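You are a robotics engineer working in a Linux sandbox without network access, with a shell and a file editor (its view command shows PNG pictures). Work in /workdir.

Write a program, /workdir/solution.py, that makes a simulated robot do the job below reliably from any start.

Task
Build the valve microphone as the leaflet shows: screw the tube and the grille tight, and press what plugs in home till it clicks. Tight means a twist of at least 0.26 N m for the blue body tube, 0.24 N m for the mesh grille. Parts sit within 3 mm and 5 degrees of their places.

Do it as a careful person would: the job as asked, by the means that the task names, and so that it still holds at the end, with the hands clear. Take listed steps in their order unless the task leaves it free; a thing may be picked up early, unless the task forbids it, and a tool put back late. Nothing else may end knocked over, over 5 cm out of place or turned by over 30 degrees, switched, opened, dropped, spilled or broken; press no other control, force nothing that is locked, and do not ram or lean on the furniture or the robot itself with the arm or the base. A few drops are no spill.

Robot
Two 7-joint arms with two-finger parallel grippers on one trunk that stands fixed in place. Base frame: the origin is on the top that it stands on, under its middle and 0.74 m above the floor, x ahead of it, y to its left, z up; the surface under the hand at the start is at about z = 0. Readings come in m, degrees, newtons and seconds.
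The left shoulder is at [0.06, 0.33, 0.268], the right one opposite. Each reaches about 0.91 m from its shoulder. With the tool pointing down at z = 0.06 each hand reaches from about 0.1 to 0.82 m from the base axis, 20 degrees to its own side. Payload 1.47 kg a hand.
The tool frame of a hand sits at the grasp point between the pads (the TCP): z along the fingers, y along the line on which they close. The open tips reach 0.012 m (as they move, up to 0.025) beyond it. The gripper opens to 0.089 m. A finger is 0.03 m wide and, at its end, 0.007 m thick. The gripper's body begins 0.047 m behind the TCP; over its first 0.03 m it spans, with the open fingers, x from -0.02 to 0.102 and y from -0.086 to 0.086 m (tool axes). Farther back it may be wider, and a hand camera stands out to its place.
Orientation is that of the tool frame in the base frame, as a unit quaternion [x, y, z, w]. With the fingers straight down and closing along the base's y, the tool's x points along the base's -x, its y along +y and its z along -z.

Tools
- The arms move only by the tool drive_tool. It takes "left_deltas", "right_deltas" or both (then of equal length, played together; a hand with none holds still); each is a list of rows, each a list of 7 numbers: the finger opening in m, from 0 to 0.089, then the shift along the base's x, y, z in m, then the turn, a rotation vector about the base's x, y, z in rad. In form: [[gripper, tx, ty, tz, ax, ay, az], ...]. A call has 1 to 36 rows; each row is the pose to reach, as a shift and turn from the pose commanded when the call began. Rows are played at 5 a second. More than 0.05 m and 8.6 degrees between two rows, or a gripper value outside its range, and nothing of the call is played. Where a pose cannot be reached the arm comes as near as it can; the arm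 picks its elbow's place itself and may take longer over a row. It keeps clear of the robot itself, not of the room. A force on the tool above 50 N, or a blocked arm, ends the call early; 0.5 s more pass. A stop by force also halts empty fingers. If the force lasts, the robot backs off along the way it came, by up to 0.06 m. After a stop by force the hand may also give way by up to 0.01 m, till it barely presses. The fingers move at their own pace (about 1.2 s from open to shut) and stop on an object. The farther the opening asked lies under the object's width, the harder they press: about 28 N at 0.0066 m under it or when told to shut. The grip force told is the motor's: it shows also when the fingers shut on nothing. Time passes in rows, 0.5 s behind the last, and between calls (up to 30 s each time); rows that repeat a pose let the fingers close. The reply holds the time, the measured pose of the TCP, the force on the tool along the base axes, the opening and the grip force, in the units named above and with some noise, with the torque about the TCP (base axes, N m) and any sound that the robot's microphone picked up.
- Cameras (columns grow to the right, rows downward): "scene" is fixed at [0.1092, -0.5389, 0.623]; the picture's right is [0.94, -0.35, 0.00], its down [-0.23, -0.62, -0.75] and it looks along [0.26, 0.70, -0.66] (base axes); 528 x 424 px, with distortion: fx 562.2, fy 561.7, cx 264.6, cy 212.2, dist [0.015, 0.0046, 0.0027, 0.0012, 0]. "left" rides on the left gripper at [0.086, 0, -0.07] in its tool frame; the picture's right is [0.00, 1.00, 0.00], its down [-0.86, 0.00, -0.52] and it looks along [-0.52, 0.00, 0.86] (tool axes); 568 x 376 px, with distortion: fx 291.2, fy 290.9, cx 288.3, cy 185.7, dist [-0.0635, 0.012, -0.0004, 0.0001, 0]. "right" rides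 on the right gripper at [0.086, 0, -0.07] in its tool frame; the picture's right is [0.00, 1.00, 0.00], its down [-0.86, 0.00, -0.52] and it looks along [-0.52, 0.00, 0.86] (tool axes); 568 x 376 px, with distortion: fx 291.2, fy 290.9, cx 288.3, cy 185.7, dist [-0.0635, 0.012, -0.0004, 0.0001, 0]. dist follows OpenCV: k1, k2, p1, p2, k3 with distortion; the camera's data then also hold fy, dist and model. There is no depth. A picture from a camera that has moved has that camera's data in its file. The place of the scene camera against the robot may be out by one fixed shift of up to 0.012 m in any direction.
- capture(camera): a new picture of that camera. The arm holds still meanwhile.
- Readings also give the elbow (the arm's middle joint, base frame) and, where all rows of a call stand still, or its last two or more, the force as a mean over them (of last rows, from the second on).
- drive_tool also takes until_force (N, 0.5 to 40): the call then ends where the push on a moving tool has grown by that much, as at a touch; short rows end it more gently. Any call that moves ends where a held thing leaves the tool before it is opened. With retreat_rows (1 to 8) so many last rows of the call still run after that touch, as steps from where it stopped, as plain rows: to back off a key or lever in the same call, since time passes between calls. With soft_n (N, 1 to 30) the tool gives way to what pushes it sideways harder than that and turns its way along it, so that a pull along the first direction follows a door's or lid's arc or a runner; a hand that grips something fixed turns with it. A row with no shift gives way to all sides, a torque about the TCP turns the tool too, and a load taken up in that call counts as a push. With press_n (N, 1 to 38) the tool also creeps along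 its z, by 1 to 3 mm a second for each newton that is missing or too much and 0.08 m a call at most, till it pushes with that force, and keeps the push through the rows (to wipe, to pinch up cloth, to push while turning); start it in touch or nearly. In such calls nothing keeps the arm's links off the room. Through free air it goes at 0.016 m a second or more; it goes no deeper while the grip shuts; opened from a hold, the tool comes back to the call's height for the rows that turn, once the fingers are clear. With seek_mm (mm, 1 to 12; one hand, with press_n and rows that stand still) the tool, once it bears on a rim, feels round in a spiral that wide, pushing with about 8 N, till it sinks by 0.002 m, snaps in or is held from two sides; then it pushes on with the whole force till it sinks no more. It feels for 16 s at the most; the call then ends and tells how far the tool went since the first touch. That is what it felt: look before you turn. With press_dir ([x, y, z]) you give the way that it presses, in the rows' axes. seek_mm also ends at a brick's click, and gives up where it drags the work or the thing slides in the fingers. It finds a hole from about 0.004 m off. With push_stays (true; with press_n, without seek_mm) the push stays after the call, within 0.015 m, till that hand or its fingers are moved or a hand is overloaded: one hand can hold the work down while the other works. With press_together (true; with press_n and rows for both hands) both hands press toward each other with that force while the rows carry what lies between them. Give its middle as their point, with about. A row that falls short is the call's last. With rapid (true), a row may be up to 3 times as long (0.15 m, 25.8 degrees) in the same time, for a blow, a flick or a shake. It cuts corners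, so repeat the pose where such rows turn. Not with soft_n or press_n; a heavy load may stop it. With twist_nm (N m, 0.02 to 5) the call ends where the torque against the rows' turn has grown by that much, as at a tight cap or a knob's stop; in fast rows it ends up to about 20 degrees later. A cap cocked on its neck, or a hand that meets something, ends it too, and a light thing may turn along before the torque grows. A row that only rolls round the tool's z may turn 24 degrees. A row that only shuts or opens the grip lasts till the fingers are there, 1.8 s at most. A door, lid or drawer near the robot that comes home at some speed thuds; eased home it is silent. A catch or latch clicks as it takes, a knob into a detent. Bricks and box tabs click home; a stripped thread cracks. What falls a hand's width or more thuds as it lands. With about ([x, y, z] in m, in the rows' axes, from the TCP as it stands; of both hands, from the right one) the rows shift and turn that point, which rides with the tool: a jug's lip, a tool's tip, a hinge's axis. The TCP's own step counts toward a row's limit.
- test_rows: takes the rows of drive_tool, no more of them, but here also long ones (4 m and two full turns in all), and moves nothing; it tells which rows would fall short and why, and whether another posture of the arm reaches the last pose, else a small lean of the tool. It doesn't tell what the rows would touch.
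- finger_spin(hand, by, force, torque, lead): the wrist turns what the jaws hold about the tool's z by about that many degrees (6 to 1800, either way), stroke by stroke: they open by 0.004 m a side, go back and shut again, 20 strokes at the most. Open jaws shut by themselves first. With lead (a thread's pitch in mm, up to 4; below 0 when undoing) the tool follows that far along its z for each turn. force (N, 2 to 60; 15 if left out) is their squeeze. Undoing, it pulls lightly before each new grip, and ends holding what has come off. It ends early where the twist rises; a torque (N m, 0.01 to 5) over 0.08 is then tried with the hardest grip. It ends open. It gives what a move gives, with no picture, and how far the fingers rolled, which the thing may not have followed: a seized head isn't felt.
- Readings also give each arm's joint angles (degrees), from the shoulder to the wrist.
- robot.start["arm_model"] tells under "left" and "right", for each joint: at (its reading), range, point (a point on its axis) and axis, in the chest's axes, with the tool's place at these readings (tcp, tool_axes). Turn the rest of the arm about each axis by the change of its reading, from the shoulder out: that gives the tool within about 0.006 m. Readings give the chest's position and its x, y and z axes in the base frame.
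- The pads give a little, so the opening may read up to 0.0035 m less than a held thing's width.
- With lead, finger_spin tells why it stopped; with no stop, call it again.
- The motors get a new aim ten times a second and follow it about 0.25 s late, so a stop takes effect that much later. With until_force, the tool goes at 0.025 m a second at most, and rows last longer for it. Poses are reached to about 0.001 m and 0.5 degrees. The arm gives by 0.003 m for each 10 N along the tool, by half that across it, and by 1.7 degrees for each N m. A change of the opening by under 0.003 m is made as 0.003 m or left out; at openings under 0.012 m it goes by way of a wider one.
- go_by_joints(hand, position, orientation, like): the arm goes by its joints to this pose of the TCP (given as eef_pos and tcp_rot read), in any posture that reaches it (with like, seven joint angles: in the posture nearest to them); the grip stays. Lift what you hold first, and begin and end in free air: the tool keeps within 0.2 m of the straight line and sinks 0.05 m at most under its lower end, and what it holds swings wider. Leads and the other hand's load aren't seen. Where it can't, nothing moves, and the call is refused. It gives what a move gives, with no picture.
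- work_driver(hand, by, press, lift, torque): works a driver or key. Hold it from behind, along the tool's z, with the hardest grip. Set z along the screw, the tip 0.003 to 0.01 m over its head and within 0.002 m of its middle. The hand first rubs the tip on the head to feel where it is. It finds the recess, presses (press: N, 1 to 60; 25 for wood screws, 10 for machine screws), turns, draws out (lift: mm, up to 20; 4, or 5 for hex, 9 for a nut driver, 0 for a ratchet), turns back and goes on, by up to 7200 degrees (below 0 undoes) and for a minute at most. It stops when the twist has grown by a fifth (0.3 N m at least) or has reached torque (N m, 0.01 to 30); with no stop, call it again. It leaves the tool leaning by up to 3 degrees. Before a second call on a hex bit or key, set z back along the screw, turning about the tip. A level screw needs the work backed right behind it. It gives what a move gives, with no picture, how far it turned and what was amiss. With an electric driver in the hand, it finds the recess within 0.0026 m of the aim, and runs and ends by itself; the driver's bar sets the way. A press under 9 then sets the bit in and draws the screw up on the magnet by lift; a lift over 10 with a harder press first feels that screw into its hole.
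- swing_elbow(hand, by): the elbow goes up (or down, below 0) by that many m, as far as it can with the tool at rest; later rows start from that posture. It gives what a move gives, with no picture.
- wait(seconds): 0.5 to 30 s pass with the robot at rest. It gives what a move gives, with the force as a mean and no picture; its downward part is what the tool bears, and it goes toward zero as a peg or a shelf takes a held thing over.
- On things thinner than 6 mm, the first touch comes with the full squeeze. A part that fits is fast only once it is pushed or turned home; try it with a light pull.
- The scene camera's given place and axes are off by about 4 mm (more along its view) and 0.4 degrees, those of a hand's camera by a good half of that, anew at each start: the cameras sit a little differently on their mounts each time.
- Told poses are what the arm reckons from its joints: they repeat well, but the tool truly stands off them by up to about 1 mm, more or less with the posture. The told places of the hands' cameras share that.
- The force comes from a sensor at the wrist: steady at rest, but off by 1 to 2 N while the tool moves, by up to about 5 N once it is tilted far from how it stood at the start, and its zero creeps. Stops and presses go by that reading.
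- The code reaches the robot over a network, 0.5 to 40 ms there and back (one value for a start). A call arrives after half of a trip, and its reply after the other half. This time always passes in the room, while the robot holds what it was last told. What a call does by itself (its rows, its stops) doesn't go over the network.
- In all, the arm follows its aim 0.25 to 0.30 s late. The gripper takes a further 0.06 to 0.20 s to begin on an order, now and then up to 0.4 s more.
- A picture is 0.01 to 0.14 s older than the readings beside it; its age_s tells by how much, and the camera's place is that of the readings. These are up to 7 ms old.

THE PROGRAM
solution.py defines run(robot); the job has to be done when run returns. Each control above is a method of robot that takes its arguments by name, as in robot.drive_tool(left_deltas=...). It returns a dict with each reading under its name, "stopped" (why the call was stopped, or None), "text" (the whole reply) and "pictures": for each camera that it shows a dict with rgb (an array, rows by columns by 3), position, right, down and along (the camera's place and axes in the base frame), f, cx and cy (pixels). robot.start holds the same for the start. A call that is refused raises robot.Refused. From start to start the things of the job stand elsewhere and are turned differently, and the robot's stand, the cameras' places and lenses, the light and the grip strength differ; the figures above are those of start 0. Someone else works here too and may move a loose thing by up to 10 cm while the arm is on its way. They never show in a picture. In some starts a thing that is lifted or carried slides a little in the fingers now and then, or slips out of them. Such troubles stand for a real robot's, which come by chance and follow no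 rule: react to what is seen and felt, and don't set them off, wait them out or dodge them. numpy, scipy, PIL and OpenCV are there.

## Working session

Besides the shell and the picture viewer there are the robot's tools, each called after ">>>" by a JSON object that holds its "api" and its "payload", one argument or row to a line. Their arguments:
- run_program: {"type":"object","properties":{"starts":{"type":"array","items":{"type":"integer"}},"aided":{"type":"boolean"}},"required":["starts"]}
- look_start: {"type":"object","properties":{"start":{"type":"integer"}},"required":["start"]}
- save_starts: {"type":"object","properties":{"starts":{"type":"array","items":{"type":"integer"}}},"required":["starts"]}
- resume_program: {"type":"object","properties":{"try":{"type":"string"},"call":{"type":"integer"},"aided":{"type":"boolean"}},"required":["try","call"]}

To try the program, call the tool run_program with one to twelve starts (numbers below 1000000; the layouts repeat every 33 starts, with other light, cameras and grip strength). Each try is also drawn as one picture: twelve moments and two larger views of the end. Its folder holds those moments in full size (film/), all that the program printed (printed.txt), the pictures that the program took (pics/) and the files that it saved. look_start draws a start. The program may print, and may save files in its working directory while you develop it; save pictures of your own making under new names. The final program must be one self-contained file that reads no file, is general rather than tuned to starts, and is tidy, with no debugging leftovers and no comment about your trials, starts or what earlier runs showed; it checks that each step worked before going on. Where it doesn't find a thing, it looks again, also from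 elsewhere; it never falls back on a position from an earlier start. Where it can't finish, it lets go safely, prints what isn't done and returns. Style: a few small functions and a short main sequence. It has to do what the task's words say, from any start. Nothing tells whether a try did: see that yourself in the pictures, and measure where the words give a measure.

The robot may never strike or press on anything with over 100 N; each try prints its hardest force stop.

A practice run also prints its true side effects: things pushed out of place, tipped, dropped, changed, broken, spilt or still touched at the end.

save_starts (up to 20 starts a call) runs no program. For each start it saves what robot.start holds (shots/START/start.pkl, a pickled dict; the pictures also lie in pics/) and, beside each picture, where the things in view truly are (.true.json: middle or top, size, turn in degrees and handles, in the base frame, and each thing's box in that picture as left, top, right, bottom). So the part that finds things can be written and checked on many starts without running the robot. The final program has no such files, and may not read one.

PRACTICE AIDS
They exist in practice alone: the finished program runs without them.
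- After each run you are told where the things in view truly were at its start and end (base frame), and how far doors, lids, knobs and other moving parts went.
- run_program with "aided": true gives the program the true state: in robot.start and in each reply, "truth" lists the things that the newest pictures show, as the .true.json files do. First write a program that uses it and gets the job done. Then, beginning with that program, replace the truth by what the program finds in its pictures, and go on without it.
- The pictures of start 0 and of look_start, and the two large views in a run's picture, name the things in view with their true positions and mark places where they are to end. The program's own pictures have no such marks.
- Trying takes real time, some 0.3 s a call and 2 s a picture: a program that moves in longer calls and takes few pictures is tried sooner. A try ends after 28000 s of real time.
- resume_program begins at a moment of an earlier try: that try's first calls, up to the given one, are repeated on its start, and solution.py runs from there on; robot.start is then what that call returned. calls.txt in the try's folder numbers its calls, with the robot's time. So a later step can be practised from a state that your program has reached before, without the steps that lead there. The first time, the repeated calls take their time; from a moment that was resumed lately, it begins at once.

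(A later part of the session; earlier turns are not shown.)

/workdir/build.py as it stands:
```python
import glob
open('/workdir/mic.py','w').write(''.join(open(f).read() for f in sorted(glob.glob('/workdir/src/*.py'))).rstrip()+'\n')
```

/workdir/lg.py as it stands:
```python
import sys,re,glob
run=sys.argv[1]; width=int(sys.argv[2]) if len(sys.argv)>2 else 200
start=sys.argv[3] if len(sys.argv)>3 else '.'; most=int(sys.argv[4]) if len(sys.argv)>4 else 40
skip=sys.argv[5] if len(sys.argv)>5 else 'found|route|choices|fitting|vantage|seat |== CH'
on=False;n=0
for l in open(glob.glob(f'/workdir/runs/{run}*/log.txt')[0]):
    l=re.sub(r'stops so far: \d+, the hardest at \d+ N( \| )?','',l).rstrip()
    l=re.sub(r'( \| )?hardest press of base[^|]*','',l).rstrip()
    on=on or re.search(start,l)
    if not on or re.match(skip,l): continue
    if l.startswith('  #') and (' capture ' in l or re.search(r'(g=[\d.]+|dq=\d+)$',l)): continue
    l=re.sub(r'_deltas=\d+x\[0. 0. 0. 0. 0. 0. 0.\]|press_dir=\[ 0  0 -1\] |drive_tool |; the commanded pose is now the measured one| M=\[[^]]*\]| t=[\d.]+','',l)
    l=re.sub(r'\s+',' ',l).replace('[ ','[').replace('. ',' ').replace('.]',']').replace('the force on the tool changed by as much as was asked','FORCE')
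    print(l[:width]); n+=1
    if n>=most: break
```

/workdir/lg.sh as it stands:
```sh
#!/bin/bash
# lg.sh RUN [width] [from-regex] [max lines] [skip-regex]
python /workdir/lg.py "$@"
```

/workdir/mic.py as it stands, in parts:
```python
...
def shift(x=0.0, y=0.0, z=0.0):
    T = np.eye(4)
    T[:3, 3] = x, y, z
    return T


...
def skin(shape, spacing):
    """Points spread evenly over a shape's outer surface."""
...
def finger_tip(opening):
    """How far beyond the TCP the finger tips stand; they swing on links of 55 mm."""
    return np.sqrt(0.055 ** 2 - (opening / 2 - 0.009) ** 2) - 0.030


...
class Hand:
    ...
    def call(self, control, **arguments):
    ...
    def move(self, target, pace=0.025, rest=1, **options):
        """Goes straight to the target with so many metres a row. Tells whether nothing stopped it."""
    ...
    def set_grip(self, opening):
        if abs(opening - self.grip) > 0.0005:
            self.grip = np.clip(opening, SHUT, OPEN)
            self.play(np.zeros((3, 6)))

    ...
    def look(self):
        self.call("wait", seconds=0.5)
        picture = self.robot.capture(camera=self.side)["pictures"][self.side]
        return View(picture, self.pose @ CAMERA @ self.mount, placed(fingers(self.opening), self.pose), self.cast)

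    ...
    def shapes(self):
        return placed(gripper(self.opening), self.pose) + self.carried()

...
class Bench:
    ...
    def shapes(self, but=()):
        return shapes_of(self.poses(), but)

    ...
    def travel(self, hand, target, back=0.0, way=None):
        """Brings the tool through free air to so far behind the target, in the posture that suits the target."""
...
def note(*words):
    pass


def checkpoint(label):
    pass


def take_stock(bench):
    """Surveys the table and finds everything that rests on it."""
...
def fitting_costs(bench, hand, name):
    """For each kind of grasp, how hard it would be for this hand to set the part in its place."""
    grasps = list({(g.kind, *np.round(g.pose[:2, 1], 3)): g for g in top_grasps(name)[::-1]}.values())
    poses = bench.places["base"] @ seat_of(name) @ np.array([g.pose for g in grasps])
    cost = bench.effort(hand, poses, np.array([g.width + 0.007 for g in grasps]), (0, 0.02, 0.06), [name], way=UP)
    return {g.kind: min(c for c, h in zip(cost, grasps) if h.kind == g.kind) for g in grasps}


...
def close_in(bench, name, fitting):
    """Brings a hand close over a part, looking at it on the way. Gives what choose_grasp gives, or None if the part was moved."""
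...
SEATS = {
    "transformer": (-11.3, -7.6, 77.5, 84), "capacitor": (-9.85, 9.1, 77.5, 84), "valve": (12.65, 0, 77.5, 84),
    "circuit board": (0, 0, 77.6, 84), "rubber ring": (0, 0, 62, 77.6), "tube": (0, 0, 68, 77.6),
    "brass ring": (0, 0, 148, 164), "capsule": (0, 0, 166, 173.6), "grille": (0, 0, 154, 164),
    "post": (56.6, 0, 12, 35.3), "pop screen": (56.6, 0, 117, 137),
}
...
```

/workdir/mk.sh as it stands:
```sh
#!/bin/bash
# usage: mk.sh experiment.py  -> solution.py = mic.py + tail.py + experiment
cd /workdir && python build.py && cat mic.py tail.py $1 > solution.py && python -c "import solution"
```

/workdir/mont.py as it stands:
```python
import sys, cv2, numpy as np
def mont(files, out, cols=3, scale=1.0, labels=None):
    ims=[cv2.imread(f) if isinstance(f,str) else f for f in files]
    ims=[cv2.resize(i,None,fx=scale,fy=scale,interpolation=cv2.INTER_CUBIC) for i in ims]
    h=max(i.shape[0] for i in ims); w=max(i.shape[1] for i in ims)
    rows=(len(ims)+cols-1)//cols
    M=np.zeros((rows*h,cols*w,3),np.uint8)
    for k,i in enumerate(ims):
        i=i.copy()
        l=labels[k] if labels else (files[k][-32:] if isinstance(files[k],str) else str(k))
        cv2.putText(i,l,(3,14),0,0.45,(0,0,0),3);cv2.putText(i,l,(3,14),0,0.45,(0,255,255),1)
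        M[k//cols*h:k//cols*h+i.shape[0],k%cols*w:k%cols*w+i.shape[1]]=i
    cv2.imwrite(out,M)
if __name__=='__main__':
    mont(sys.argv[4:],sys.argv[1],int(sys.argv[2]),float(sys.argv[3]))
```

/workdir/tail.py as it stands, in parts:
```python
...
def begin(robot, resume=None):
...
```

```bash
cd /workdir; sed -i "s/^    on=on or/    l=re.sub(r'( \\\\| )?head pan, tilt: \\\\[[^]]*\\\\]','',l).rstrip()\n    on=on or/" lg.py; cat lg.py | sed -n 5,10p; ./lg.sh 018_start6 210 '#427 ' 110 'found|route|choices|fitting|vantage|seat |== CH|seen|looked|.*REFUSED'
```

```text
on=False;n=0
for l in open(glob.glob(f'/workdir/runs/{run}*/log.txt')[0]):
    l=re.sub(r'stops so far: \d+, the hardest at \d+ N( \| )?','',l).rstrip()
    l=re.sub(r'( \| )?hardest press of base[^|]*','',l).rstrip()
    l=re.sub(r'( \| )?head pan, tilt: \[[^]]*\]','',l).rstrip()
    on=on or re.search(start,l)
in hand rubber ring 0.14 c=[293.8 -51.7 188.4] tilt=0.3 c=[293.9 -51.6 188.2] tilt=0.3 TRUE [403 232 13] tilt=0 yaw=-143.0
relate rubber ring [0.16 0.64 0.13 0.69] [-0.1 0.01 -0.53] [0.11 -1.38 -0.11] [-0.13 0.03 -0.19] [0.04 0.15 -0.13] [-0.22 0.66 0.73] c=[294 -51.5 188.9] tilt=1.3 TRUE [403 232 13] tilt=0 yaw=-143.0
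TROUBLE the rubber ring or the base doesn't show where it should
 #443 right_deltas=31x[53.5 0 0 -89.9 0 0 0 ] until_force=3 -> p=[210 119.8 34.9] F=[0.4 -0.2 1.3] w=54.0 g=0.4 | stopped in row 20 (right hand): FORCE; the commanded pose now lies on the row's line, as far alo
in hand rubber ring 0.63 c=[402.3 230.5 42.4] tilt=0.4 c=[402 230.2 43.3] tilt=0.6 TRUE [402 232 42] tilt=0 yaw=-143.0
in hand rubber ring 0.50 c=[293.3 -52.8 196.2] tilt=5.8 c=[294.3 -52.5 188.2] tilt=0.1 TRUE [407 234 13] tilt=0 yaw=-142.0
relate rubber ring [0.5 0.73 0 0.66] [-0.04 0.02 -0 ] [-0.11 -0.01 0.11] [-0.65 1.09 -0.45] [0.02 -0.01 -0.32] [-0.69 0.77 0.63] c=[293.3 -52.8 196.2] tilt=5.8 TRUE [407 234 13] tilt=0 yaw=-142.0
in hand rubber ring 0.39 c=[294 -50.9 80.5] tilt=2.6 c=[293.4 -51.3 85.5] tilt=0.1 TRUE [407 234 13] tilt=0 yaw=-142.0
relate rubber ring [0.44 0.57 0 0.65] [0.06 -0.03 -0 ] [0.17 0.05 -0.19] [-0.31 -0.01 1.13] [0.01 -0.19 0.13] [-0.29 0.68 1.29] c=[294.1 -50.9 80.4] tilt=2.7 TRUE [407 234 13] tilt=0 yaw=-142.0
entered rubber ring -1.42 c=[292.7 -50.4 64 ] tilt=0.3 TRUE [407 234 13] tilt=0 yaw=-142.0
laid rubber ring 0.31 -3.72 c=[292.7 -51.6 61.7] tilt=0.3 TRUE [407 234 13] tilt=0 yaw=-142.0
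DONE rubber ring c=[293.2 -50.8 65.4] tilt=0.2 TRUE [407 234 13] tilt=0 yaw=-142.0
in hand tube 0.69 c=[330.6 -147 59 ] tilt=98.2 c=[330 -146.8 58.9] tilt=98.3 TRUE [331 -146 59] tilt=98 yaw=138.0
hand over tube 0.00 (51.8, 0) 1.81 [0.3 0.13 0.11]
in hand tube 0.66 c=[310.5 144 111.1] tilt=44.8 c=[310.5 143.9 111.2] tilt=44.8 TRUE [311 145 112] tilt=45 yaw=139.0
sight load [0.66 0.79 0.47 0.79 0.45] [-0.22 -0.17 0.13] [-0 0.04 -0.01] [0.75 0.77 1.05]
in hand tube 0.79 c=[311.3 145.1 111.8] tilt=44.4 c=[311.3 144.9 111.9] tilt=44.5 TRUE [311 145 111] tilt=45 yaw=139.0
in hand tube 0.71 c=[293.6 -51.3 233.9] tilt=0.2 c=[293.5 -50.9 233.7] tilt=0.0 TRUE [293 -51 233] tilt=0 yaw=0.0
relate tube [0.69 0.6 0.79 0.57] [-0.35 -0.11 0.21] [0.13 -0.12 -0 ] [2.97 0.33 -0.61] [0.13 0.31 -0.49] [1.3 0.65 1.49] c=[293.6 -50.9 233.7] tilt=0.2 TRUE [293 -51 233] tilt=0 yaw=0.0
in hand tube 0.67 c=[295.8 -50.3 131.6] tilt=0.5 c=[295.7 -50.1 131.5] tilt=0.4 TRUE [296 -50 131] tilt=0 yaw=-1.0
relate tube [0.71 0.55 0.75 0.35] [-0.16 -0.05 0.1 ] [0.07 -0.05 -0 ] [-0.47 -0.16 0.1 ] [-0.11 0.06 -0.06] [0.78 0.7 1.31] c=[295.9 -50.1 131.5] tilt=0.5 TRUE [296 -50 131] tilt=0 yaw=-1.0
 #630 left_deltas=15x[0 0.33 -0.13 -14.55 -0.02 -0.1 0.38] until_force=3 -> p=[294.7 -49.5 145 ] F=[0.3 2.1 -0.3] w=50.2 g=27.5 | stopped in row 10 (left hand): FORCE; the commanded pose now lies on the row's l
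entered tube 3.85 c=[295 -50 119.5] tilt=0.1 TRUE [295 -50 119] tilt=0 yaw=-1.0
 #639 finger_spin hand=left by=180 force=25 torque=0.32 lead=2 -> p=[295 -50.2 144.6] F=[-0.36 1.1 0.2 ] w=74.9 g=0.1 | fingers rolled: 180.0 | strokes: 3
spun tube c=[295.1 -50.6 115.7] tilt=0.2 TRUE [295 -50 118] tilt=0 yaw=179.0
base c=[295.3 -50.7 41.7] tilt=0.2 TRUE [295 -50 42] tilt=0 yaw=-90.0
 #642 finger_spin hand=left by=180 force=25 torque=0.32 lead=2 -> p=[294.9 -50.3 144.3] F=[-0.67 0.97 0.26] w=74.9 g=0.0 | fingers rolled: 180.0 | strokes: 3
spun tube c=[295.1 -50.6 115.7] tilt=0.2 TRUE [295 -50 118] tilt=0 yaw=-1.0
base c=[295.3 -50.7 41.7] tilt=0.2 TRUE [295 -50 42] tilt=0 yaw=-90.0
 #645 finger_spin hand=left by=180 force=25 torque=0.32 lead=2 -> p=[294.7 -49.9 143.7] F=[-0.24 0.92 -0.1 ] w=74.9 g=0.0 | fingers rolled: 180.0 | strokes: 3
spun tube c=[295.1 -50.6 115.7] tilt=0.2 TRUE [295 -50 117] tilt=0 yaw=180.0
base c=[295.3 -50.7 41.7] tilt=0.2 TRUE [295 -50 42] tilt=0 yaw=-90.0
 #648 finger_spin hand=left by=180 force=25 torque=0.32 lead=2 -> p=[295 -50 142.8] F=[-0.75 1.03 0.16] w=74.9 g=0.1 | fingers rolled: 132.0 | strokes: 4 | stopped: the twist at the wrist rose to the torque ask
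spun tube c=[295.1 -50.6 115.7] tilt=0.2 TRUE [295 -50 117] tilt=0 yaw=0.0
base c=[295.3 -50.7 41.7] tilt=0.2 TRUE [295 -50 42] tilt=0 yaw=-91.0
DONE tube c=[295.1 -50.6 115.7] tilt=0.2 TRUE [295 -50 117] tilt=0 yaw=0.0
in hand brass ring 0.67 c=[249.7 -229.6 42.6] tilt=0.3 c=[249.8 -229.8 42.7] tilt=0.2 TRUE [250 -230 42] tilt=0 yaw=-90.0
in hand brass ring 0.58 c=[294.8 -51 189.3] tilt=1.1 c=[295 -50.3 188.4] tilt=0.3 TRUE [295 -50 188] tilt=0 yaw=102.0
relate brass ring [0.69 0.61 0.71 0.59] [-0.87 0.03 0.99] [-0.21 -0.78 0 ] [0.54 0.24 1.29] [0.25 0.11 0.04] [0.74 0.35 1.59] c=[295 -50.1 188.3] tilt=0.4 TRUE [295 -50 188] tilt=0 yaw=102.0
in hand brass ring 0.57 c=[295.3 -50.2 175.4] tilt=1.2 c=[295.5 -49.4 174.4] tilt=0.4 TRUE [295 -50 174] tilt=0 yaw=101.0
relate brass ring [0.64 0.57 0.75 0.55] [-0.71 -0.01 0.76] [-0.22 -0.57 0 ] [-0.32 -0.22 0.06] [0.09 0 0.21] [0.46 0.42 1.83] c=[295.5 -49.5 174.7] tilt=0.6 TRUE [295 -50 174] tilt=0 yaw=101.0
 #694 left_deltas=22x[0 0.07 -0.19 -21.04 0.15 -0.03 -0.06] until_force=3 -> p=[294.6 -49.5 171.7] F=[-0.8 1.5 0.6] w=55.9 g=27.5 | stopped in row 22 (left hand): FORCE; the commanded pose now lies on the row's
entered brass ring 1.24 c=[294.7 -49.8 153.5] tilt=0.4 TRUE [295 -50 153] tilt=0 yaw=101.0
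laid brass ring 7.43 0.84 c=[295 -49.1 153.1] tilt=0.2 TRUE [295 -49 153] tilt=0 yaw=101.0
DONE brass ring c=[295 -49.6 152.2] tilt=0.5 TRUE [296 -50 152] tilt=0 yaw=101.0
moved capsule 0.18 c=[311.7 -330.7 16.4] tilt=91.5 TRUE [315 -332 19] tilt=92 yaw=78.0
moved capsule 0.12 c=[319.7 -329.9 16.6] tilt=92.3 TRUE [321 -330 15] tilt=90 yaw=77.0
TROUBLE the capsule is not where it was
moved capsule 0.29 c=[316.7 -328.2 16.3] tilt=91.6 TRUE [322 -330 21] tilt=93 yaw=77.0
 #813 go_by_joints hand=right -> p=[354.2 -331.8 85.7] F=[-0.1 -0.1 1.5] w=38.4 g=0.0 q=[-3 -9 -1 152 8 51 4] dq=4 | stopped (right hand): the force on the tool passed its limit at 50 N (the readings are from a
TROUBLE the right arm was stopped on its way
 #814 right_deltas=15x[39 0 0 69.95 0 0 0 ] until_force=8 -> p=[353.4 -332.4 155.4] F=[0.3 0 -0.6] w=38.4 g=0.0 |
 #815 go_by_joints hand=right -> p=[319.3 -435.7 208.7] F=[0.2 0.2 -0.3] w=38.4 g=0.1 q=[-16 -13 4 133 -11 87 70] dq=4 |
 #816 go_by_joints hand=right -> p=[346.3 -480.3 255.1] F=[0.3 0 -0.5] w=38.4 g=0.1 q=[-26 -5 6 117 -10 97 161] dq=3 |
 #817 go_by_joints hand=right -> p=[346.3 -480.2 254.4] F=[0.4 0.2 -0.2] w=38.4 g=0.2 q=[-26 -5 6 118 -10 97 161] dq=4 |
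 #818 wait seconds=0.5 -> p=[346.4 -480.2 254.4] F=[0.3 0.29 -0.39] w=38.4 g=0.1 |
 #820 go_by_joints hand=right -> p=[357.2 -433.4 265.2] F=[0.7 0.2 -0.4] w=38.4 g=0.0 q=[-3 -8 -9 119 -9 97 80] dq=0 |
 #821 go_by_joints hand=right -> p=[361.2 -385.5 270.6] F=[0.4 0.1 -0.2] w=38.4 g=0.0 q=[20 -12 -24 120 -8 98 -1] dq=1 |
 #822 go_by_joints hand=right -> p=[357.7 -337.4 266.6] F=[0.4 0.3 -0.5] w=38.4 g=0.1 q=[41 -14 -38 121 -6 98 -82] dq=3 |
 #823 go_by_joints hand=right -> p=[345.9 -290.1 254.7] F=[0.6 0.2 -0.2] w=38.4 g=0.0 q=[65 -17 -54 122 -6 98 -163] dq=2 |
 #824 go_by_joints hand=right -> p=[346.4 -290.5 255.3] F=[0.2 0.1 -0.8] w=38.4 g=0.0 q=[42 -12 -34 122 -1 98 -170] dq=2 |
 #825 wait seconds=0.5 -> p=[346.4 -290.6 255.4] F=[0.32 0.19 -0.64] w=38.4 g=0.1 |
 #827 go_by_joints hand=right -> p=[346.2 -290.9 255.1] F=[0.3 -0.2 -0.3] w=38.4 g=0.0 q=[65 -17 -54 122 -6 99 -163] dq=1 |
 #828 go_by_joints hand=right -> p=[357.1 -199.7 273.3] F=[0.1 0.1 0 ] w=38.4 g=0.2 q=[46 -8 -26 116 4 97 -158] dq=1 |
 #829 go_by_joints hand=right -> p=[346.2 -99.7 254.8] F=[0.4 0.3 -0.2] w=38.4 g=0.0 q=[50 2 -21 111 15 96 -154] dq=21 |
 #830 wait seconds=0.5 -> p=[346.2 -99.9 254.7] F=[0.43 0.29 -0.49] w=38.4 g=0.1 |
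 #832 go_by_joints hand=right -> p=[442 -229.7 267 ] F=[0.1 0.4 -0.5] w=38.4 g=0.1 q=[38 1 -31 108 11 92 -116] dq=15 |
 #833 go_by_joints hand=right -> p=[477.6 -395.6 283.9] F=[0.3 0.3 -0.5] w=38.4 g=0.0 q=[26 1 -40 105 8 88 -77] dq=29 |
 #834 go_by_joints hand=right -> p=[442.2 -570.1 305.1] F=[0.2 0.2 -0.5] w=38.4 g=0.1 q=[14 1 -49 102 4 84 -39] dq=44 |
 #835 go_by_joints hand=right -> p=[335 -722.6 330.9] F=[0.3 -0.2 -0.3] w=38.4 g=0.0 q=[3 0 -58 100 0 80 0] dq=58 |
 #836 go_by_joints hand=left -> p=[365.1 590.2 313.6] F=[-1 1.1 0.5] w=63.8 g=0.0 q=[-8 -3 -29 104 -5 94 80] dq=2 |
 #837 go_by_joints hand=left -> p=[346.2 480.3 319.9] F=[-0.6 1.1 0 ] w=63.8 g=0.0 q=[-14 -6 -6 108 -11 107 160] dq=8 |
 #838 go_by_joints hand=left -> p=[347 480.6 254.7] F=[-0.9 1.3 0.3] w=63.8 g=0.1 q=[-14 -4 -6 117 -10 97 162] dq=8 |
 #839 wait seconds=0.5 -> p=[335 -722.6 330.8] F=[0.47 -0.33 -0.18] w=38.4 g=0.0 |
 #841 go_by_joints hand=left -> p=[346.8 480.3 254.3] F=[-1 1.1 0.1] w=63.8 g=0.1 q=[-14 -5 -6 117 -10 97 162] dq=1 |
 #842 go_by_joints hand=left -> p=[358 433.7 263.2] F=[-0.9 1.4 0.1] w=63.8 g=0.1 q=[2 -8 -14 118 -9 97 80] dq=4 |
 #843 go_by_joints hand=left -> p=[362.2 385.7 267.1] F=[-0.9 1 0.5] w=63.8 g=0.1 q=[27 -11 -31 120 -8 98 -0] dq=1 |
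 #844 go_by_joints hand=left -> p=[357.8 337.9 264.5] F=[-1 1.3 0.3] w=63.8 g=0.0 q=[43 -14 -40 121 -7 98 -82] dq=3 |
 #845 go_by_joints hand=left -> p=[346.4 290.1 254.6] F=[-0.8 1.2 0.5] w=63.8 g=0.0 q=[66 -17 -55 122 -6 99 -163] dq=1 |
 #846 go_by_joints hand=left -> p=[346.8 289.9 254.5] F=[-1 0.7 0.1] w=63.8 g=0.0 q=[42 -11 -34 122 -1 98 -170] dq=1 |
 #847 wait seconds=0.5 -> p=[335 -722.6 330.8] F=[0.47 -0.36 -0.24] w=38.4 g=0.1 |
 #849 go_by_joints hand=left -> p=[347 290.9 254.5] F=[-0.9 0.8 0.3] w=63.8 g=0.1 q=[66 -17 -55 122 -6 99 -163] dq=1 |
 #850 go_by_joints hand=left -> p=[357.9 200.3 272.7] F=[-0.5 0.8 0 ] w=63.8 g=0.1 q=[47 -8 -27 116 4 97 -158] dq=1 |
 #851 go_by_joints hand=left -> p=[346.5 100 254.9] F=[-0.9 0.9 0.2] w=63.8 g=0.1 q=[50 2 -22 111 15 96 -154] dq=22 |
 #852 wait seconds=0.5 -> p=[335 -722.7 330.8] F=[0.39 -0.34 -0.34] w=38.4 g=0.0 |
 #854 go_by_joints hand=left -> p=[346.7 100.4 320 ] F=[-1.1 1 0.1] w=63.8 g=0.1 q=[50 0 -21 102 15 106 -151] dq=1 |
 #855 go_by_joints hand=left -> p=[440.8 228.8 315.7] F=[-0.9 0.8 0.3] w=63.8 g=0.0 q=[38 1 -30 101 11 99 -113] dq=14 |
 #856 go_by_joints hand=left -> p=[476.8 395.4 315.7] F=[-0.3 1.1 0.4] w=63.8 g=0.1 q=[26 0 -39 101 8 93 -76] dq=28 |
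 #857 go_by_joints hand=left -> p=[441.1 570 321.2] F=[-0.9 0.6 0.3] w=63.8 g=0.0 q=[14 0 -48 100 4 86 -38] dq=43 |
 #858 go_by_joints hand=left -> p=[335.8 722.3 331.2] F=[-1 1.4 0.1] w=63.8 g=0.1 q=[2 0 -57 100 0 80 -0] dq=57 |
 #859 go_by_joints hand=right -> p=[399.8 -493.3 250.8] F=[0.1 -0.6 -0.5] w=38.4 g=0.1 q=[-1 -17 -29 128 6 71 29] dq=0 |
 #860 go_by_joints hand=right -> p=[326.5 -318.1 170.1] F=[0.4 0.1 -0.4] w=38.4 g=0.0 q=[-5 -34 -1 156 12 63 59] dq=0 |
 #861 go_by_joints hand=right -> p=[326.1 -318.2 160.4] F=[0.6 -0.3 -0.6] w=38.4 g=0.1 q=[-5 -33 -1 158 12 61 58] dq=0 |
 #862 wait seconds=0.5 -> p=[326.2 -318.2 160.7] F=[0.49 -0.35 -0.61] w=38.4 g=0.0 |
 #864 go_by_joints hand=right -> p=[337 -345.2 168.4] F=[0.4 -0.3 -0.7] w=38.4 g=0.1 q=[-16 -33 -1 157 22 61 35] dq=0 |
 #865 go_by_joints hand=right -> p=[336.8 -345.2 141.4] F=[0.4 -0.5 -0.3] w=38.4 g=0.1 q=[-3 -23 -1 153 0 60 3] dq=0 |
 #866 go_by_joints hand=right -> p=[352.6 -337.9 120.2] F=[-0.3 -0.4 0.1] w=38.4 g=0.1 q=[-3 -13 -1 148 5 60 7] dq=0 |
 #867 right_deltas=3x[44 0 0 0 0 0 0] -> p=[351.9 -337.9 120.1] F=[0.46 0 -0.17] w=43.7 g=0.1 |
 #868 wait seconds=0.5 -> p=[351.9 -337.9 120.1] F=[0.49 0.02 -0.11] w=43.7 g=0.1 |
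 #870 right_deltas=3x[44 -12.3 5.4 -50.26 -0.05 -0.21 -0.23] -> p=[349.8 -333.3 84.4] F=[0.7 -1.7 27.9] w=43.7 g=0.0 |
TROUBLE the right arm did not get where it should
 #871 right_deltas=11x[44 0 0 47.96 0 0 0 ] until_force=8 -> p=[340.2 -332.4 117.7] F=[0.5 -0.1 -0.4] w=43.7 g=0.1 |
 #872 go_by_joints hand=right -> p=[306.1 -327.9 170.4] F=[-0.1 0 -0.4] w=43.7 g=0.0 q=[-3 -22 -1 147 5 77 9] dq=0 |
 #873 go_by_joints hand=right -> p=[310.5 -395 218.2] F=[0.5 0.2 -0.2] w=43.7 g=0.0 q=[-14 -13 2 132 -2 93 85] dq=1 |
 #874 go_by_joints hand=right -> p=[318.9 -469.9 263 ] F=[0.4 0.3 -0.6] w=43.7 g=0.2 q=[-23 -5 3 117 -10 104 162] dq=1 |
 #875 go_by_joints hand=right -> p=[346.6 -479.5 254.4] F=[0 0.5 -0.4] w=43.7 g=0.0 q=[-23 -5 3 117 -10 97 162] dq=2 |
 #876 wait seconds=0.5 -> p=[346.5 -479.3 254.7] F=[0.31 0.33 -0.36] w=43.7 g=0.0 |
 #878 go_by_joints hand=right -> p=[346.5 -479.3 254.7] F=[0.4 0.2 -0.3] w=43.7 g=0.1 q=[-23 -5 3 118 -10 97 162] dq=1 |
 #879 go_by_joints hand=right -> p=[357.2 -432.6 265.2] F=[0.4 0 -0.4] w=43.7 g=0.1 q=[-6 -8 -7 119 -9 97 80] dq=4 |
 #880 go_by_joints hand=right -> p=[360.9 -385.2 269.7] F=[0.1 -0.4 -0.3] w=43.7 g=0.1 q=[17 -11 -22 120 -7 98 -1] dq=5 |
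```

```bash
cd /workdir; sed -i "s/^    on=on or/    l=re.sub(r'[ |]+\$','',l)\n    on=on or/" lg.py; grep -E '^  #648 ' runs/018_start6/log.txt | cut -c1-700; grep -nE 'MOVED|found (pop|post|purple|capsule)|TROUBLE' runs/018_start6/log.txt | cut -c1-200 | head -50; cat devlib.py
```

```text
  #648 t=1177.1 finger_spin hand=left by=180 force=25 torque=0.32 lead=2 -> p=[295.  -50.  142.8] F=[-0.75  1.03  0.16] M=[-0.14 -0.13 -0.02] w=74.9 g=0.1 head pan, tilt: [-6.7, 61.3] | fingers rolled: 132.0 | strokes: 4 | stopped: the twist at the wrist rose to the torque asked for
56:found purple board 0.57 c=[ 308.7 -307.4   16.7] tilt=0.0 TRUE [ 310. -305.   17.] tilt=0 yaw=-90.0
58:found pop screen 0.88 c=[ 369.  -382.1   62. ] tilt=0.3 TRUE [ 370. -380.   62.] tilt=0 yaw=-91.0
59:found post 0.84 c=[ 368.8 -298.7   71.9] tilt=0.3 TRUE [ 370. -297.   72.] tilt=0 yaw=-90.0
64:found capsule 0.85 c=[ 312.4 -334.5   16. ] tilt=87.4 TRUE [ 313. -332.   15.] tilt=90 yaw=78.0
134:TROUBLE the left arm found no way
193:found purple board 0.60 c=[ 308.2 -306.9   16.7] tilt=0.0 TRUE [ 310. -305.   17.] tilt=0 yaw=-90.0
195:found pop screen 0.92 c=[ 368.6 -381.7   62.1] tilt=0.2 TRUE [ 370. -380.   62.] tilt=0 yaw=-91.0
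196:found post 0.88 c=[ 368.4 -298.4   71.9] tilt=0.2 TRUE [ 370. -297.   72.] tilt=0 yaw=-90.0
201:found capsule 0.83 c=[ 312.1 -334.1   16.2] tilt=87.0 TRUE [ 313. -332.   15.] tilt=90 yaw=78.0
247:TROUBLE the right arm found no way
299:found purple board 0.60 c=[ 308.2 -307.    16.9] tilt=0.0 TRUE [ 310. -305.   17.] tilt=0 yaw=-90.0
301:found pop screen 0.90 c=[ 368.4 -381.8   62.2] tilt=0.2 TRUE [ 370. -380.   62.] tilt=0 yaw=-91.0
302:found post 0.85 c=[ 368.4 -298.3   72. ] tilt=0.4 TRUE [ 370. -297.   72.] tilt=0 yaw=-90.0
307:found capsule 0.83 c=[ 312.  -334.2   16.6] tilt=86.9 TRUE [ 313. -332.   15.] tilt=90 yaw=78.0
349:TROUBLE the right arm found no way
402:found purple board 0.60 c=[ 308.6 -306.8   17. ] tilt=0.0 TRUE [ 310. -305.   17.] tilt=0 yaw=-90.0
404:found pop screen 0.91 c=[ 368.8 -381.6   62.1] tilt=0.3 TRUE [ 370. -380.   62.] tilt=0 yaw=-91.0
405:found post 0.89 c=[ 368.7 -298.1   72.1] tilt=0.3 TRUE [ 370. -297.   72.] tilt=0 yaw=-90.0
410:found capsule 0.85 c=[ 312.3 -333.9   16.2] tilt=87.8 TRUE [ 313. -332.   15.] tilt=90 yaw=78.0
553:TROUBLE the right arm found no way
605:found purple board 0.61 c=[ 308.5 -307.    17.1] tilt=0.0 TRUE [ 310. -305.   17.] tilt=0 yaw=-90.0
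607:found pop screen 0.84 c=[ 368.8 -381.7   62.3] tilt=0.1 TRUE [ 370. -380.   62.] tilt=0 yaw=-91.0
608:found post 0.88 c=[ 368.5 -298.4   72.2] tilt=0.2 TRUE [ 370. -297.   72.] tilt=0 yaw=-90.0
612:found capsule 0.82 c=[ 312.3 -334.    16.2] tilt=87.9 TRUE [ 313. -332.   15.] tilt=90 yaw=78.0
676:TROUBLE the rubber ring or the base doesn't show where it should
741:found purple board 0.63 c=[ 308.7 -307.3   17.2] tilt=0.0 TRUE [ 310. -305.   17.] tilt=0 yaw=-90.0
743:found pop screen 0.70 c=[ 369.1 -382.1   62.5] tilt=0.2 TRUE [ 370. -380.   62.] tilt=0 yaw=-91.0
744:found post 0.85 c=[ 368.7 -298.4   72.4] tilt=0.3 TRUE [ 370. -297.   72.] tilt=0 yaw=-90.0
748:found capsule 0.84 c=[ 312.3 -334.3   16.5] tilt=87.8 TRUE [ 313. -332.   15.] tilt=90 yaw=78.0
1119:TROUBLE the capsule is not where it was
1172:found purple board 0.60 c=[ 316.5 -304.8   17.2] tilt=0.0 TRUE [ 318. -303.   17.] tilt=0 yaw=-91.0
1173:found pop screen 0.82 c=[ 375.3 -380.8   62.4] tilt=0.3 TRUE [ 376. -379.   62.] tilt=0 yaw=-92.0
1174:found post 0.82 c=[ 376.5 -297.5   72.3] tilt=0.3 TRUE [ 378. -296.   72.] tilt=0 yaw=-91.0
1176:found capsule 0.83 c=[ 319.6 -331.9   16.6] tilt=87.4 TRUE [ 321. -330.   15.] tilt=90 yaw=77.0
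1231:TROUBLE the right arm was stopped on its way
1281:found purple board 0.60 c=[ 325.7 -302.9   17.2] tilt=0.0 TRUE [ 327. -301.   17.] tilt=0 yaw=-93.0
1282:found pop screen 0.81 c=[ 381.9 -380.6   62. ] tilt=0.0 TRUE [ 383. -378.   62.] tilt=0 yaw=-94.0
1283:found post 0.83 c=[ 386.  -297.3   72. ] tilt=0.2 TRUE [ 387. -296.   72.] tilt=0 yaw=-93.0
1285:found capsule 0.84 c=[ 327.9 -329.9   16.1] tilt=88.4 TRUE [ 329. -328.   15.] tilt=90 yaw=75.0
1316:TROUBLE the right arm did not get where it should
1368:found purple board 0.63 c=[ 325.8 -302.5   17.3] tilt=0.0 TRUE [ 327. -301.   17.] tilt=0 yaw=-93.0
1369:found pop screen 0.76 c=[ 382.  -380.5   62.5] tilt=0.1 TRUE [ 383. -378.   62.] tilt=0 yaw=-94.0
1370:found post 0.88 c=[ 386.1 -297.    72.3] tilt=0.1 TRUE [ 388. -296.   72.] tilt=0 yaw=-93.0
1372:found capsule 0.84 c=[ 327.9 -329.4   16.4] tilt=88.0 TRUE [ 329. -328.   15.] tilt=90 yaw=75.0
1420:TROUBLE the capsule is not where it was
1472:found purple board 0.62 c=[ 333.1 -299.5   17.2] tilt=0.0 TRUE [ 335. -297.   17.] tilt=0 yaw=-92.0
1473:found pop screen 0.81 c=[ 390.7 -376.4   62.1] tilt=0.2 TRUE [ 392. -374.   62.] tilt=0 yaw=-93.0
1474:found post 0.77 c=[ 393.4 -292.9   72.1] tilt=0.1 TRUE [ 395. -292.   72.] tilt=0 yaw=-92.0
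1476:found capsule 0.85 c=[ 335.8 -326.4   16.4] tilt=87.4 TRUE [ 337. -325.   15.] tilt=90 yaw=76.0
1536:TROUBLE the right arm did not get where it should
import pickle,cv2,numpy as np,time,glob
from mic import *
from mont import mont
np.set_printoptions(precision=2,suppress=True,linewidth=200)
def toolpose(w,h):
    T=shift(*w[h+'_eef_pos']); T[:3,:3]=Rotation.from_quat(w[h+'_tcp_rot']).as_matrix(); return T
def campose(p):
    T=shift(*p['position']); T[:3,:3]=Rotation.from_matrix(np.c_[p['right'],p['down'],p['along']]).as_matrix(); return T
def mkview(e,white=(1,1,1),mode='cam',mount=EYE):
    n,h,az,el,r=e; p=r['pictures'][h]; C=campose(p)
    if mode=='tool': C=toolpose(r['w'],h)@CAMERA
    w=r['w'][h+'_opening'] if 'w' in r else 0.0887
    v=View(p,C@mount,placed(fingers(w),C@inv(CAMERA)),white); v.raw=p['rgb']; v.hand=h; v.name=n; v.truth={t['name']:t for t in r.get('truth',[])}; v.tool=C@inv(CAMERA); v.opening=w
    return v
def overlay(v,shapes,T,out=380,half=None,centre=None,others=(),screen=None,gamma=0.8):
    s=Sight(v,shapes,inv(v.pose)@T,(v.fingers if screen is None else screen)+list(others),2)
    if len(s.at)<2: return np.zeros((out,out,3),np.uint8)
    u=(s.at.min(0)+s.at.max(0))/2 if centre is None else v.project(np.array([centre]))[0]
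    half=half or (np.ptp(s.at,axis=0).max()*0.6+3); k=out/(2*half)
    M=np.array([[-k,0,out/2+k*u[0]],[0,-k,out/2+k*u[1]]])
    im=cv2.warpAffine(v.raw[...,::-1].copy(),M,(out,out),flags=cv2.INTER_CUBIC); im=(255*(im/255.)**gamma).astype(np.uint8)
    for p in s.at@M[:,:2].T+M[:,2]: cv2.circle(im,(int(p[0]*16),int(p[1]*16)),14,(0,255,0),-1,cv2.LINE_AA,4)
    return im
TN={'transformer':'copper transformer','capacitor':'red capacitor','valve':'glass valve','circuit board':'circuit board','rubber ring':'rubber ring','tube':'blue body tube','brass ring':'brass ring','capsule':'gold capsule','grille':'mesh grille','post':'metal post','pop screen':'pop screen','base':'microphone base'}
MOUNTS=pickle.load(open('/workdir/mounts.pkl','rb'))
def views(run,idx=None):
    s=int(run.split('start')[1]); L=pickle.load(open(f'/workdir/runs/{run}/log.pkl','rb'))
    return [mkview(L[i],white=cast(s,L[i][1]),mount=nudge(EYE,MOUNTS[s,L[i][1]])) for i in (range(len(L)) if idx is None else idx)]
def extent(shapes):
    pts=np.concatenate([skin(s,0.001) for s in shapes]); return (pts.min(0)+pts.max(0))/2
def from_truth(name,t,shapes=None):
    shapes=shapes or SHAPES[name]; c=inv(shift(*extent(shapes))); out=[]
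    for k in range(4):
        if t['tilt']<30 or t['tilt']>150: out.append(shift(*t['centre'])@turn('z',t['yaw']+90*k)@turn('y',t['tilt'])@c)
        else: out.append(shift(*t['centre'])@turn('z',t['yaw']+90*k)@turn('y',t['tilt'])@c)
    return out
def best_from_truth(name,V,shapes=None,doubt=(1,1,1,2,2,3)):
    t=[v.truth[TN[name]] for v in V if TN[name] in v.truth][0]; shapes=shapes or SHAPES[name]
    res=[fit(shapes,T,V,doubt,reaches=(6,3,2)) for T in from_truth(name,t,shapes)]
    return max(res,key=lambda r:r[1].mean())

import functools
@functools.lru_cache(None)
def cast(s,h): return colour_cast(pickle.load(open(f'/workdir/shots/{s}/start.pkl','rb'))['pictures'][h])

BASE=SHAPES['base']; TN.update({'beige board':'beige parts board','purple board':'purple parts board'})

def rview(run,n):
    d=pickle.load(open(glob.glob(f'/workdir/runs/{run}*/view{n:04d}.pkl')[0],'rb'))
    pic=dict(rgb=d['rgb'],f=d['focal'][0],fy=d['focal'][1],cx=d['centre'][0],cy=d['centre'][1],dist=d['dist'])
    v=View(pic,d['pose'],placed(fingers(d['opening']),d['tool']),(1,1,1))
    v.rgb=d['rgb'].astype(np.float32)+0.5; v.colours=colours(v.rgb); v.raw=d['rgb']; v.d=d; v.truth=d['truth']; v.tool=d['tool']
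    v.other=[Shape(*s) for s in d['other']]
    return v
def crop(v,centre,half,out=380,gamma=0.8):
    u=v.project(np.array([centre]))[0]; k=out/(2*half)
    M=np.array([[-k,0,out/2+k*u[0]],[0,-k,out/2+k*u[1]]])
    im=cv2.warpAffine(v.raw[...,::-1].copy(),M,(out,out),flags=cv2.INTER_CUBIC); return (255*(im/255.)**gamma).astype(np.uint8)
import re
def view_numbers(run,pattern):
    """numbers of the views taken just before notes that match"""
    out=[];last=[]
    for l in open(glob.glob(f'/workdir/runs/{run}*/log.txt')[0]):
        m=re.match(r'  #(\d+) capture',l)
        if m: last=(last+[int(m.group(1))])[-3:]
        elif re.search(pattern,l): out.append((list(last),l.strip()))
    return out
```

```bash
cd /workdir; grep -nE '^(choices|moved|seen|looked for) capsule|^fitting' runs/018_start6/log.txt | cut -c1-230 | sed -n '9,32p'; sed -n 1090,1119p runs/018_start6/log.txt | sed 's/head pan.*//' | cut -c1-170 | grep -v capture | tail -16
```

```text
988:fitting ('left', {(56.4, 28): 0.0, (56.4, -28): 0.0, (56.4, 14): 0.0, (56.4, -14): 0.0, (56.4, 0): 0.0}) ('right', {(56.4, 28): 0.0, (56.4, -28): 0.0, (56.4, 14): 0.0, (56.4, -14): 0.0, (56.4, 0): 0.0})
1067:fitting ('left', {(32, 90): 28.8, (32, -90): 28.8, (32, 75): 5.3, (32, -75): 5.3, (32, 60): 0.1, (32, -60): 0.1, (32, 45): 0.1, (32, -45): 0.1, (32, 30): 0.0, (32, -30): 0.0, (32, 28): 0.0, (32, -28): 0.0, (32, 14): 0.0, (32,
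1068:choices capsule ('left', np.float64(32.94), 3.33, (32, 90)) ('right', np.float64(23.46), 4.13, (32, 60))
1083:looked for capsule 0.80 c=[ 312.2 -331.6   15. ] tilt=91.2 TRUE [ 313. -332.   15.] tilt=90 yaw=78.0
1084:choices capsule ('left', np.float64(36.09), 3.33, (32, 90)) ('right', np.float64(25.44), 4.28, (32, 75))
1091:seen capsule 0.48 0.71 2 c=[ 312.5 -331.6   15.6] tilt=90.4 c=[ 312.5 -331.8   15.8] tilt=89.3 TRUE [ 313. -332.   15.] tilt=90 yaw=78.0
1092:choices capsule ('right', np.float64(25.43), 4.28, (32, 75))
1098:moved capsule 0.18 c=[ 311.7 -330.7   16.4] tilt=91.5 TRUE [ 315. -332.   19.] tilt=92 yaw=78.0
1100:choices capsule ('left', np.float64(34.66), 3.33, (32, 90)) ('right', np.float64(25.43), 4.28, (32, 75))
1107:looked for capsule 0.79 c=[ 319.5 -328.8   16.5] tilt=92.0 TRUE [ 321. -330.   15.] tilt=90 yaw=77.0
1108:choices capsule ('right', np.float64(27.25), 2.83, (32, 75))
1117:moved capsule 0.12 c=[ 319.7 -329.9   16.6] tilt=92.3 TRUE [ 321. -330.   15.] tilt=90 yaw=77.0
1180:fitting ('left', {(32, 90): 28.9, (32, -90): 28.9, (32, 75): 5.4, (32, -75): 5.4, (32, 60): 0.1, (32, -60): 0.1, (32, 45): 0.1, (32, -45): 0.1, (32, 30): 0.0, (32, -30): 0.0, (32, 28): 0.0, (32, -28): 0.0, (32, 14): 0.0, (32,
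1181:choices capsule ('left', np.float64(32.97), 3.33, (32, 90)) ('right', np.float64(23.08), 2.33, (32, 60))
1194:looked for capsule 0.80 c=[ 320.  -329.6   15.2] tilt=90.8 TRUE [ 321. -330.   15.] tilt=90 yaw=77.0
1195:choices capsule ('left', np.float64(36.34), 3.33, (32, 90)) ('right', np.float64(25.06), 4.28, (32, 75))
1200:seen capsule 0.52 0.74 2 c=[ 320.2 -329.7   15.7] tilt=89.8 c=[ 320.3 -329.9   15.9] tilt=88.9 TRUE [ 321. -330.   15.] tilt=90 yaw=77.0
1201:choices capsule ('right', np.float64(24.77), 3.08, (32, 75))
1209:moved capsule 0.29 c=[ 316.7 -328.2   16.3] tilt=91.6 TRUE [ 322. -330.   21.] tilt=93 yaw=77.0
1211:choices capsule ('left', np.float64(35.37), 3.33, (32, 90)) ('right', np.float64(24.76), 3.08, (32, 75))
1218:looked for capsule 0.77 c=[ 327.9 -327.2   16.3] tilt=92.1 TRUE [ 329. -328.   15.] tilt=90 yaw=75.0
1219:choices capsule ('left', np.float64(48.52), 3.33, (32, -90)) ('right', np.float64(28.38), 3.08, (32, 75))
1225:seen capsule 0.41 0.67 2 c=[ 327.8 -327.1   15.6] tilt=92.5 c=[ 328.4 -327.6   16. ] tilt=90.8 TRUE [ 329. -328.   15.] tilt=90 yaw=75.0
1226:choices capsule ('right', np.float64(27.92), 2.83, (32, 75))
route 0.33 0.12 55
  #728 t=1284.5 go_by_joints hand=right -> p=[ 273.2 -316.1  201.8] F=[ 0.6  0.1 -0.8] M=[0.04 0.1  0.05] w=38.4 g=0.0 q=[-15. -36.  -0. 153.  17.  83. -34.] dq=0 
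  #729 t=1286.4 go_by_joints hand=right -> p=[ 298.9 -400.3  140.1] F=[ 0.3  0.  -0.5] M=[0.03 0.04 0.02] w=38.4 g=0.0 q=[-25. -31.  -3. 160.  14.  61. -94.] dq=2 
  #730 t=1287.4 wait seconds=0.5 -> p=[ 299.  -400.1  140.3] F=[ 0.47  0.18 -0.58] M=[0.   0.04 0.02] w=38.4 g=0.1 
looked for capsule 0.79 c=[ 319.5 -328.8   16.5] tilt=92.0 TRUE [ 321. -330.   15.] tilt=90 yaw=77.0
choices capsule ('right', np.float64(27.25), 2.83, (32, 75))
route 0.32 0.30 127
  #732 t=1289.1 go_by_joints hand=right -> p=[ 260.5 -399.5  136. ] F=[ 0.4 -0.1 -0.8] M=[0.07 0.07 0.03] w=38.4 g=0.0 q=[-28. -35.  -5. 163.  12.  67. -91.] dq=2 
  #733 t=1291.0 go_by_joints hand=right -> p=[ 306.4 -366.   170.7] F=[ 0.6  0.6 -0.7] M=[-0.05  0.09  0.04] w=38.4 g=0.1 q=[-14. -26.  -2. 150.   9.  73. -29.] dq=1 
  #734 t=1292.3 go_by_joints hand=right -> p=[ 323.2 -359.7  176.8] F=[ 0.   0.3 -0.2] M=[-0.02 -0.01  0.02] w=38.4 g=0.1 q=[-10. -18.  -0. 142.   5.  78.  -7.] dq=1 
  #735 t=1293.3 go_by_joints hand=right -> p=[ 346.1 -339.8  115.1] F=[ 0.4  0.  -0.2] M=[0.02 0.06 0.01] w=38.4 g=0.0 q=[ -4. -12.  -1. 148.   5.  61.   4.] dq=0 
  #736 t=1294.7 drive_tool right_deltas=3x[44.  0.  0.  0.  0.  0.  0.] -> p=[ 346.1 -339.8  115.1] F=[ 0.26 -0.04 -0.14] M=[0.03 0.02 0.  ] w=43.7 g=0.1 
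  #737 t=1295.7 wait seconds=0.5 -> p=[ 346.1 -339.8  115.1] F=[ 0.26 -0.03 -0.13] M=[0.04 0.02 0.  ] w=43.7 g=0.0 
moved capsule 0.12 c=[ 319.7 -329.9   16.6] tilt=92.3 TRUE [ 321. -330.   15.] tilt=90 yaw=77.0
  #739 t=1296.8 drive_tool right_deltas=2x[44.    5.5  -2.18 19.11  0.    0.    0.  ] -> p=[ 351.9 -341.9  134.5] F=[ 0.4  0.3 -0.4] M=[-0.02  0.07  0.02] w=43.7 g=0.1 
TROUBLE the capsule is not where it was
```

```bash
cd /workdir; cat > e7.py <<'EOF'


def run(robot):
    bench = begin(robot, None)
    for name in list(SEATS)[:4]:
        SEATS.pop(name)
    take_stock(bench)
    name = 'rubber ring'
    fitting = {hand: fitting_costs(bench, hand, name) for hand in bench.hands}
    hand, grasp, T = close_in(bench, name, fitting)
    note('grasp', grasp.kind, grasp.cost)
    bench.travel(hand, T @ grasp.pose, 0.02)
    hand.set_grip(0.061)
    hand.move(T @ grasp.pose, 0.002, until_force=4)
    hand.move(shift(z=-0.008) @ hand.pose, 0.001, until_force=3)
    note('corner', min(skin(s, 0.0005)[:, 2].min() for s in hand.shapes()[:2]) * 1000, T[2, 3] * 1000)
    hand.move(hand.pose @ shift(z=-0.0005 - finger_tip(0.05) + finger_tip(0.061)), 0.002)
    checkpoint('at ring')
    hand.look()
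    hand.set_grip(0.050)
    hand.look()
    hand.move(shift(z=0.012) @ hand.pose, 0.004)
    for w in (0.050, 0.046, 0.042, 0.036, 0):
        hand.set_grip(w)
        hand.call('wait', seconds=1)
        hand.look()
        note('ring', name, T)
EOF
./mk.sh e7.py
```

```text
(no output)
```

>>> {"api": "run_program", "payload": {
  "starts": [3],
  "aided": true
}}

```text
start 3: the program ran to its end; ended at 163 s after 105 calls; force stops 0; side effects: none; picture: runs/021_start3/film.png
truly, at the start (base frame, m): microphone base middle [0.224, -0.049, 0.042], turned -34.0 degrees; rubber ring middle [0.328, 0.199, 0.013], turned -90.0 degrees; brass ring middle [0.254, -0.203, 0.013], turned -90.0 degrees; copper transformer middle [0.457, 0.247, 0.007], turned 158.0 degrees; red capacitor middle [0.234, 0.107, 0.014], turned -113.0 degrees; glass valve middle [0.261, 0.341, 0.008], turned -98.0 degrees; circuit board middle [0.424, 0.14, 0.009], turned 176.0 degrees; blue body tube middle [0.393, -0.061, 0.026], turned -130.0 degrees; gold capsule middle [0.272, -0.336, 0.015], turned 123.0 degrees; mesh grille middle [0.271, -0.496, 0.027], turned -102.0 degrees; metal post middle [0.37, -0.297, 0.072], turned -90.0 degrees; pop screen middle [0.37, -0.38, 0.062], turned -90.0 degrees; microphone leaflet middle [0.596, 0.016, 0.133], turned -88.0 degrees; beige parts board middle [0.31, 0.185, 0.011], turned -90.0 degrees; purple parts board middle [0.31, -0.305, 0.017], turned -90.0 degrees
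truly, at the end (base frame, m): microphone base middle [0.224, -0.049, 0.042], turned -34.0 degrees; rubber ring middle [0.329, 0.198, 0.013], turned -90.0 degrees; brass ring middle [0.254, -0.203, 0.013], turned -90.0 degrees; copper transformer middle [0.457, 0.247, 0.007], turned 158.0 degrees; red capacitor middle [0.234, 0.107, 0.014], turned -113.0 degrees; glass valve middle [0.261, 0.341, 0.008], turned -98.0 degrees; circuit board middle [0.424, 0.14, 0.009], turned 176.0 degrees; blue body tube middle [0.393, -0.061, 0.026], turned -130.0 degrees; gold capsule middle [0.272, -0.336, 0.015], turned 123.0 degrees; mesh grille middle [0.271, -0.496, 0.027], turned -102.0 degrees; metal post middle [0.37, -0.297, 0.072], turned -90.0 degrees; pop screen middle [0.37, -0.38, 0.062], turned -90.0 degrees; beige parts board middle [0.31, 0.185, 0.011], turned -90.0 degrees; microphone leaflet middle [0.596, 0.016, 0.133], turned -88.0 degrees; grey basket middle [0.225, 0.672, 0.035], turned -90.0 degrees; teal t-shirt middle [0.614, 0.432, 0.048], its own corners (two of the hem, then the upper outer ends) [[0.52, 0.424, 0.008], [0.625, 0.451, 0.006], [0.533, 0.303, 0.016], [0.545, 0.492, 0.005]], the middle of its top edge [0.724, 0.4, 0.009], 12% lying open
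```

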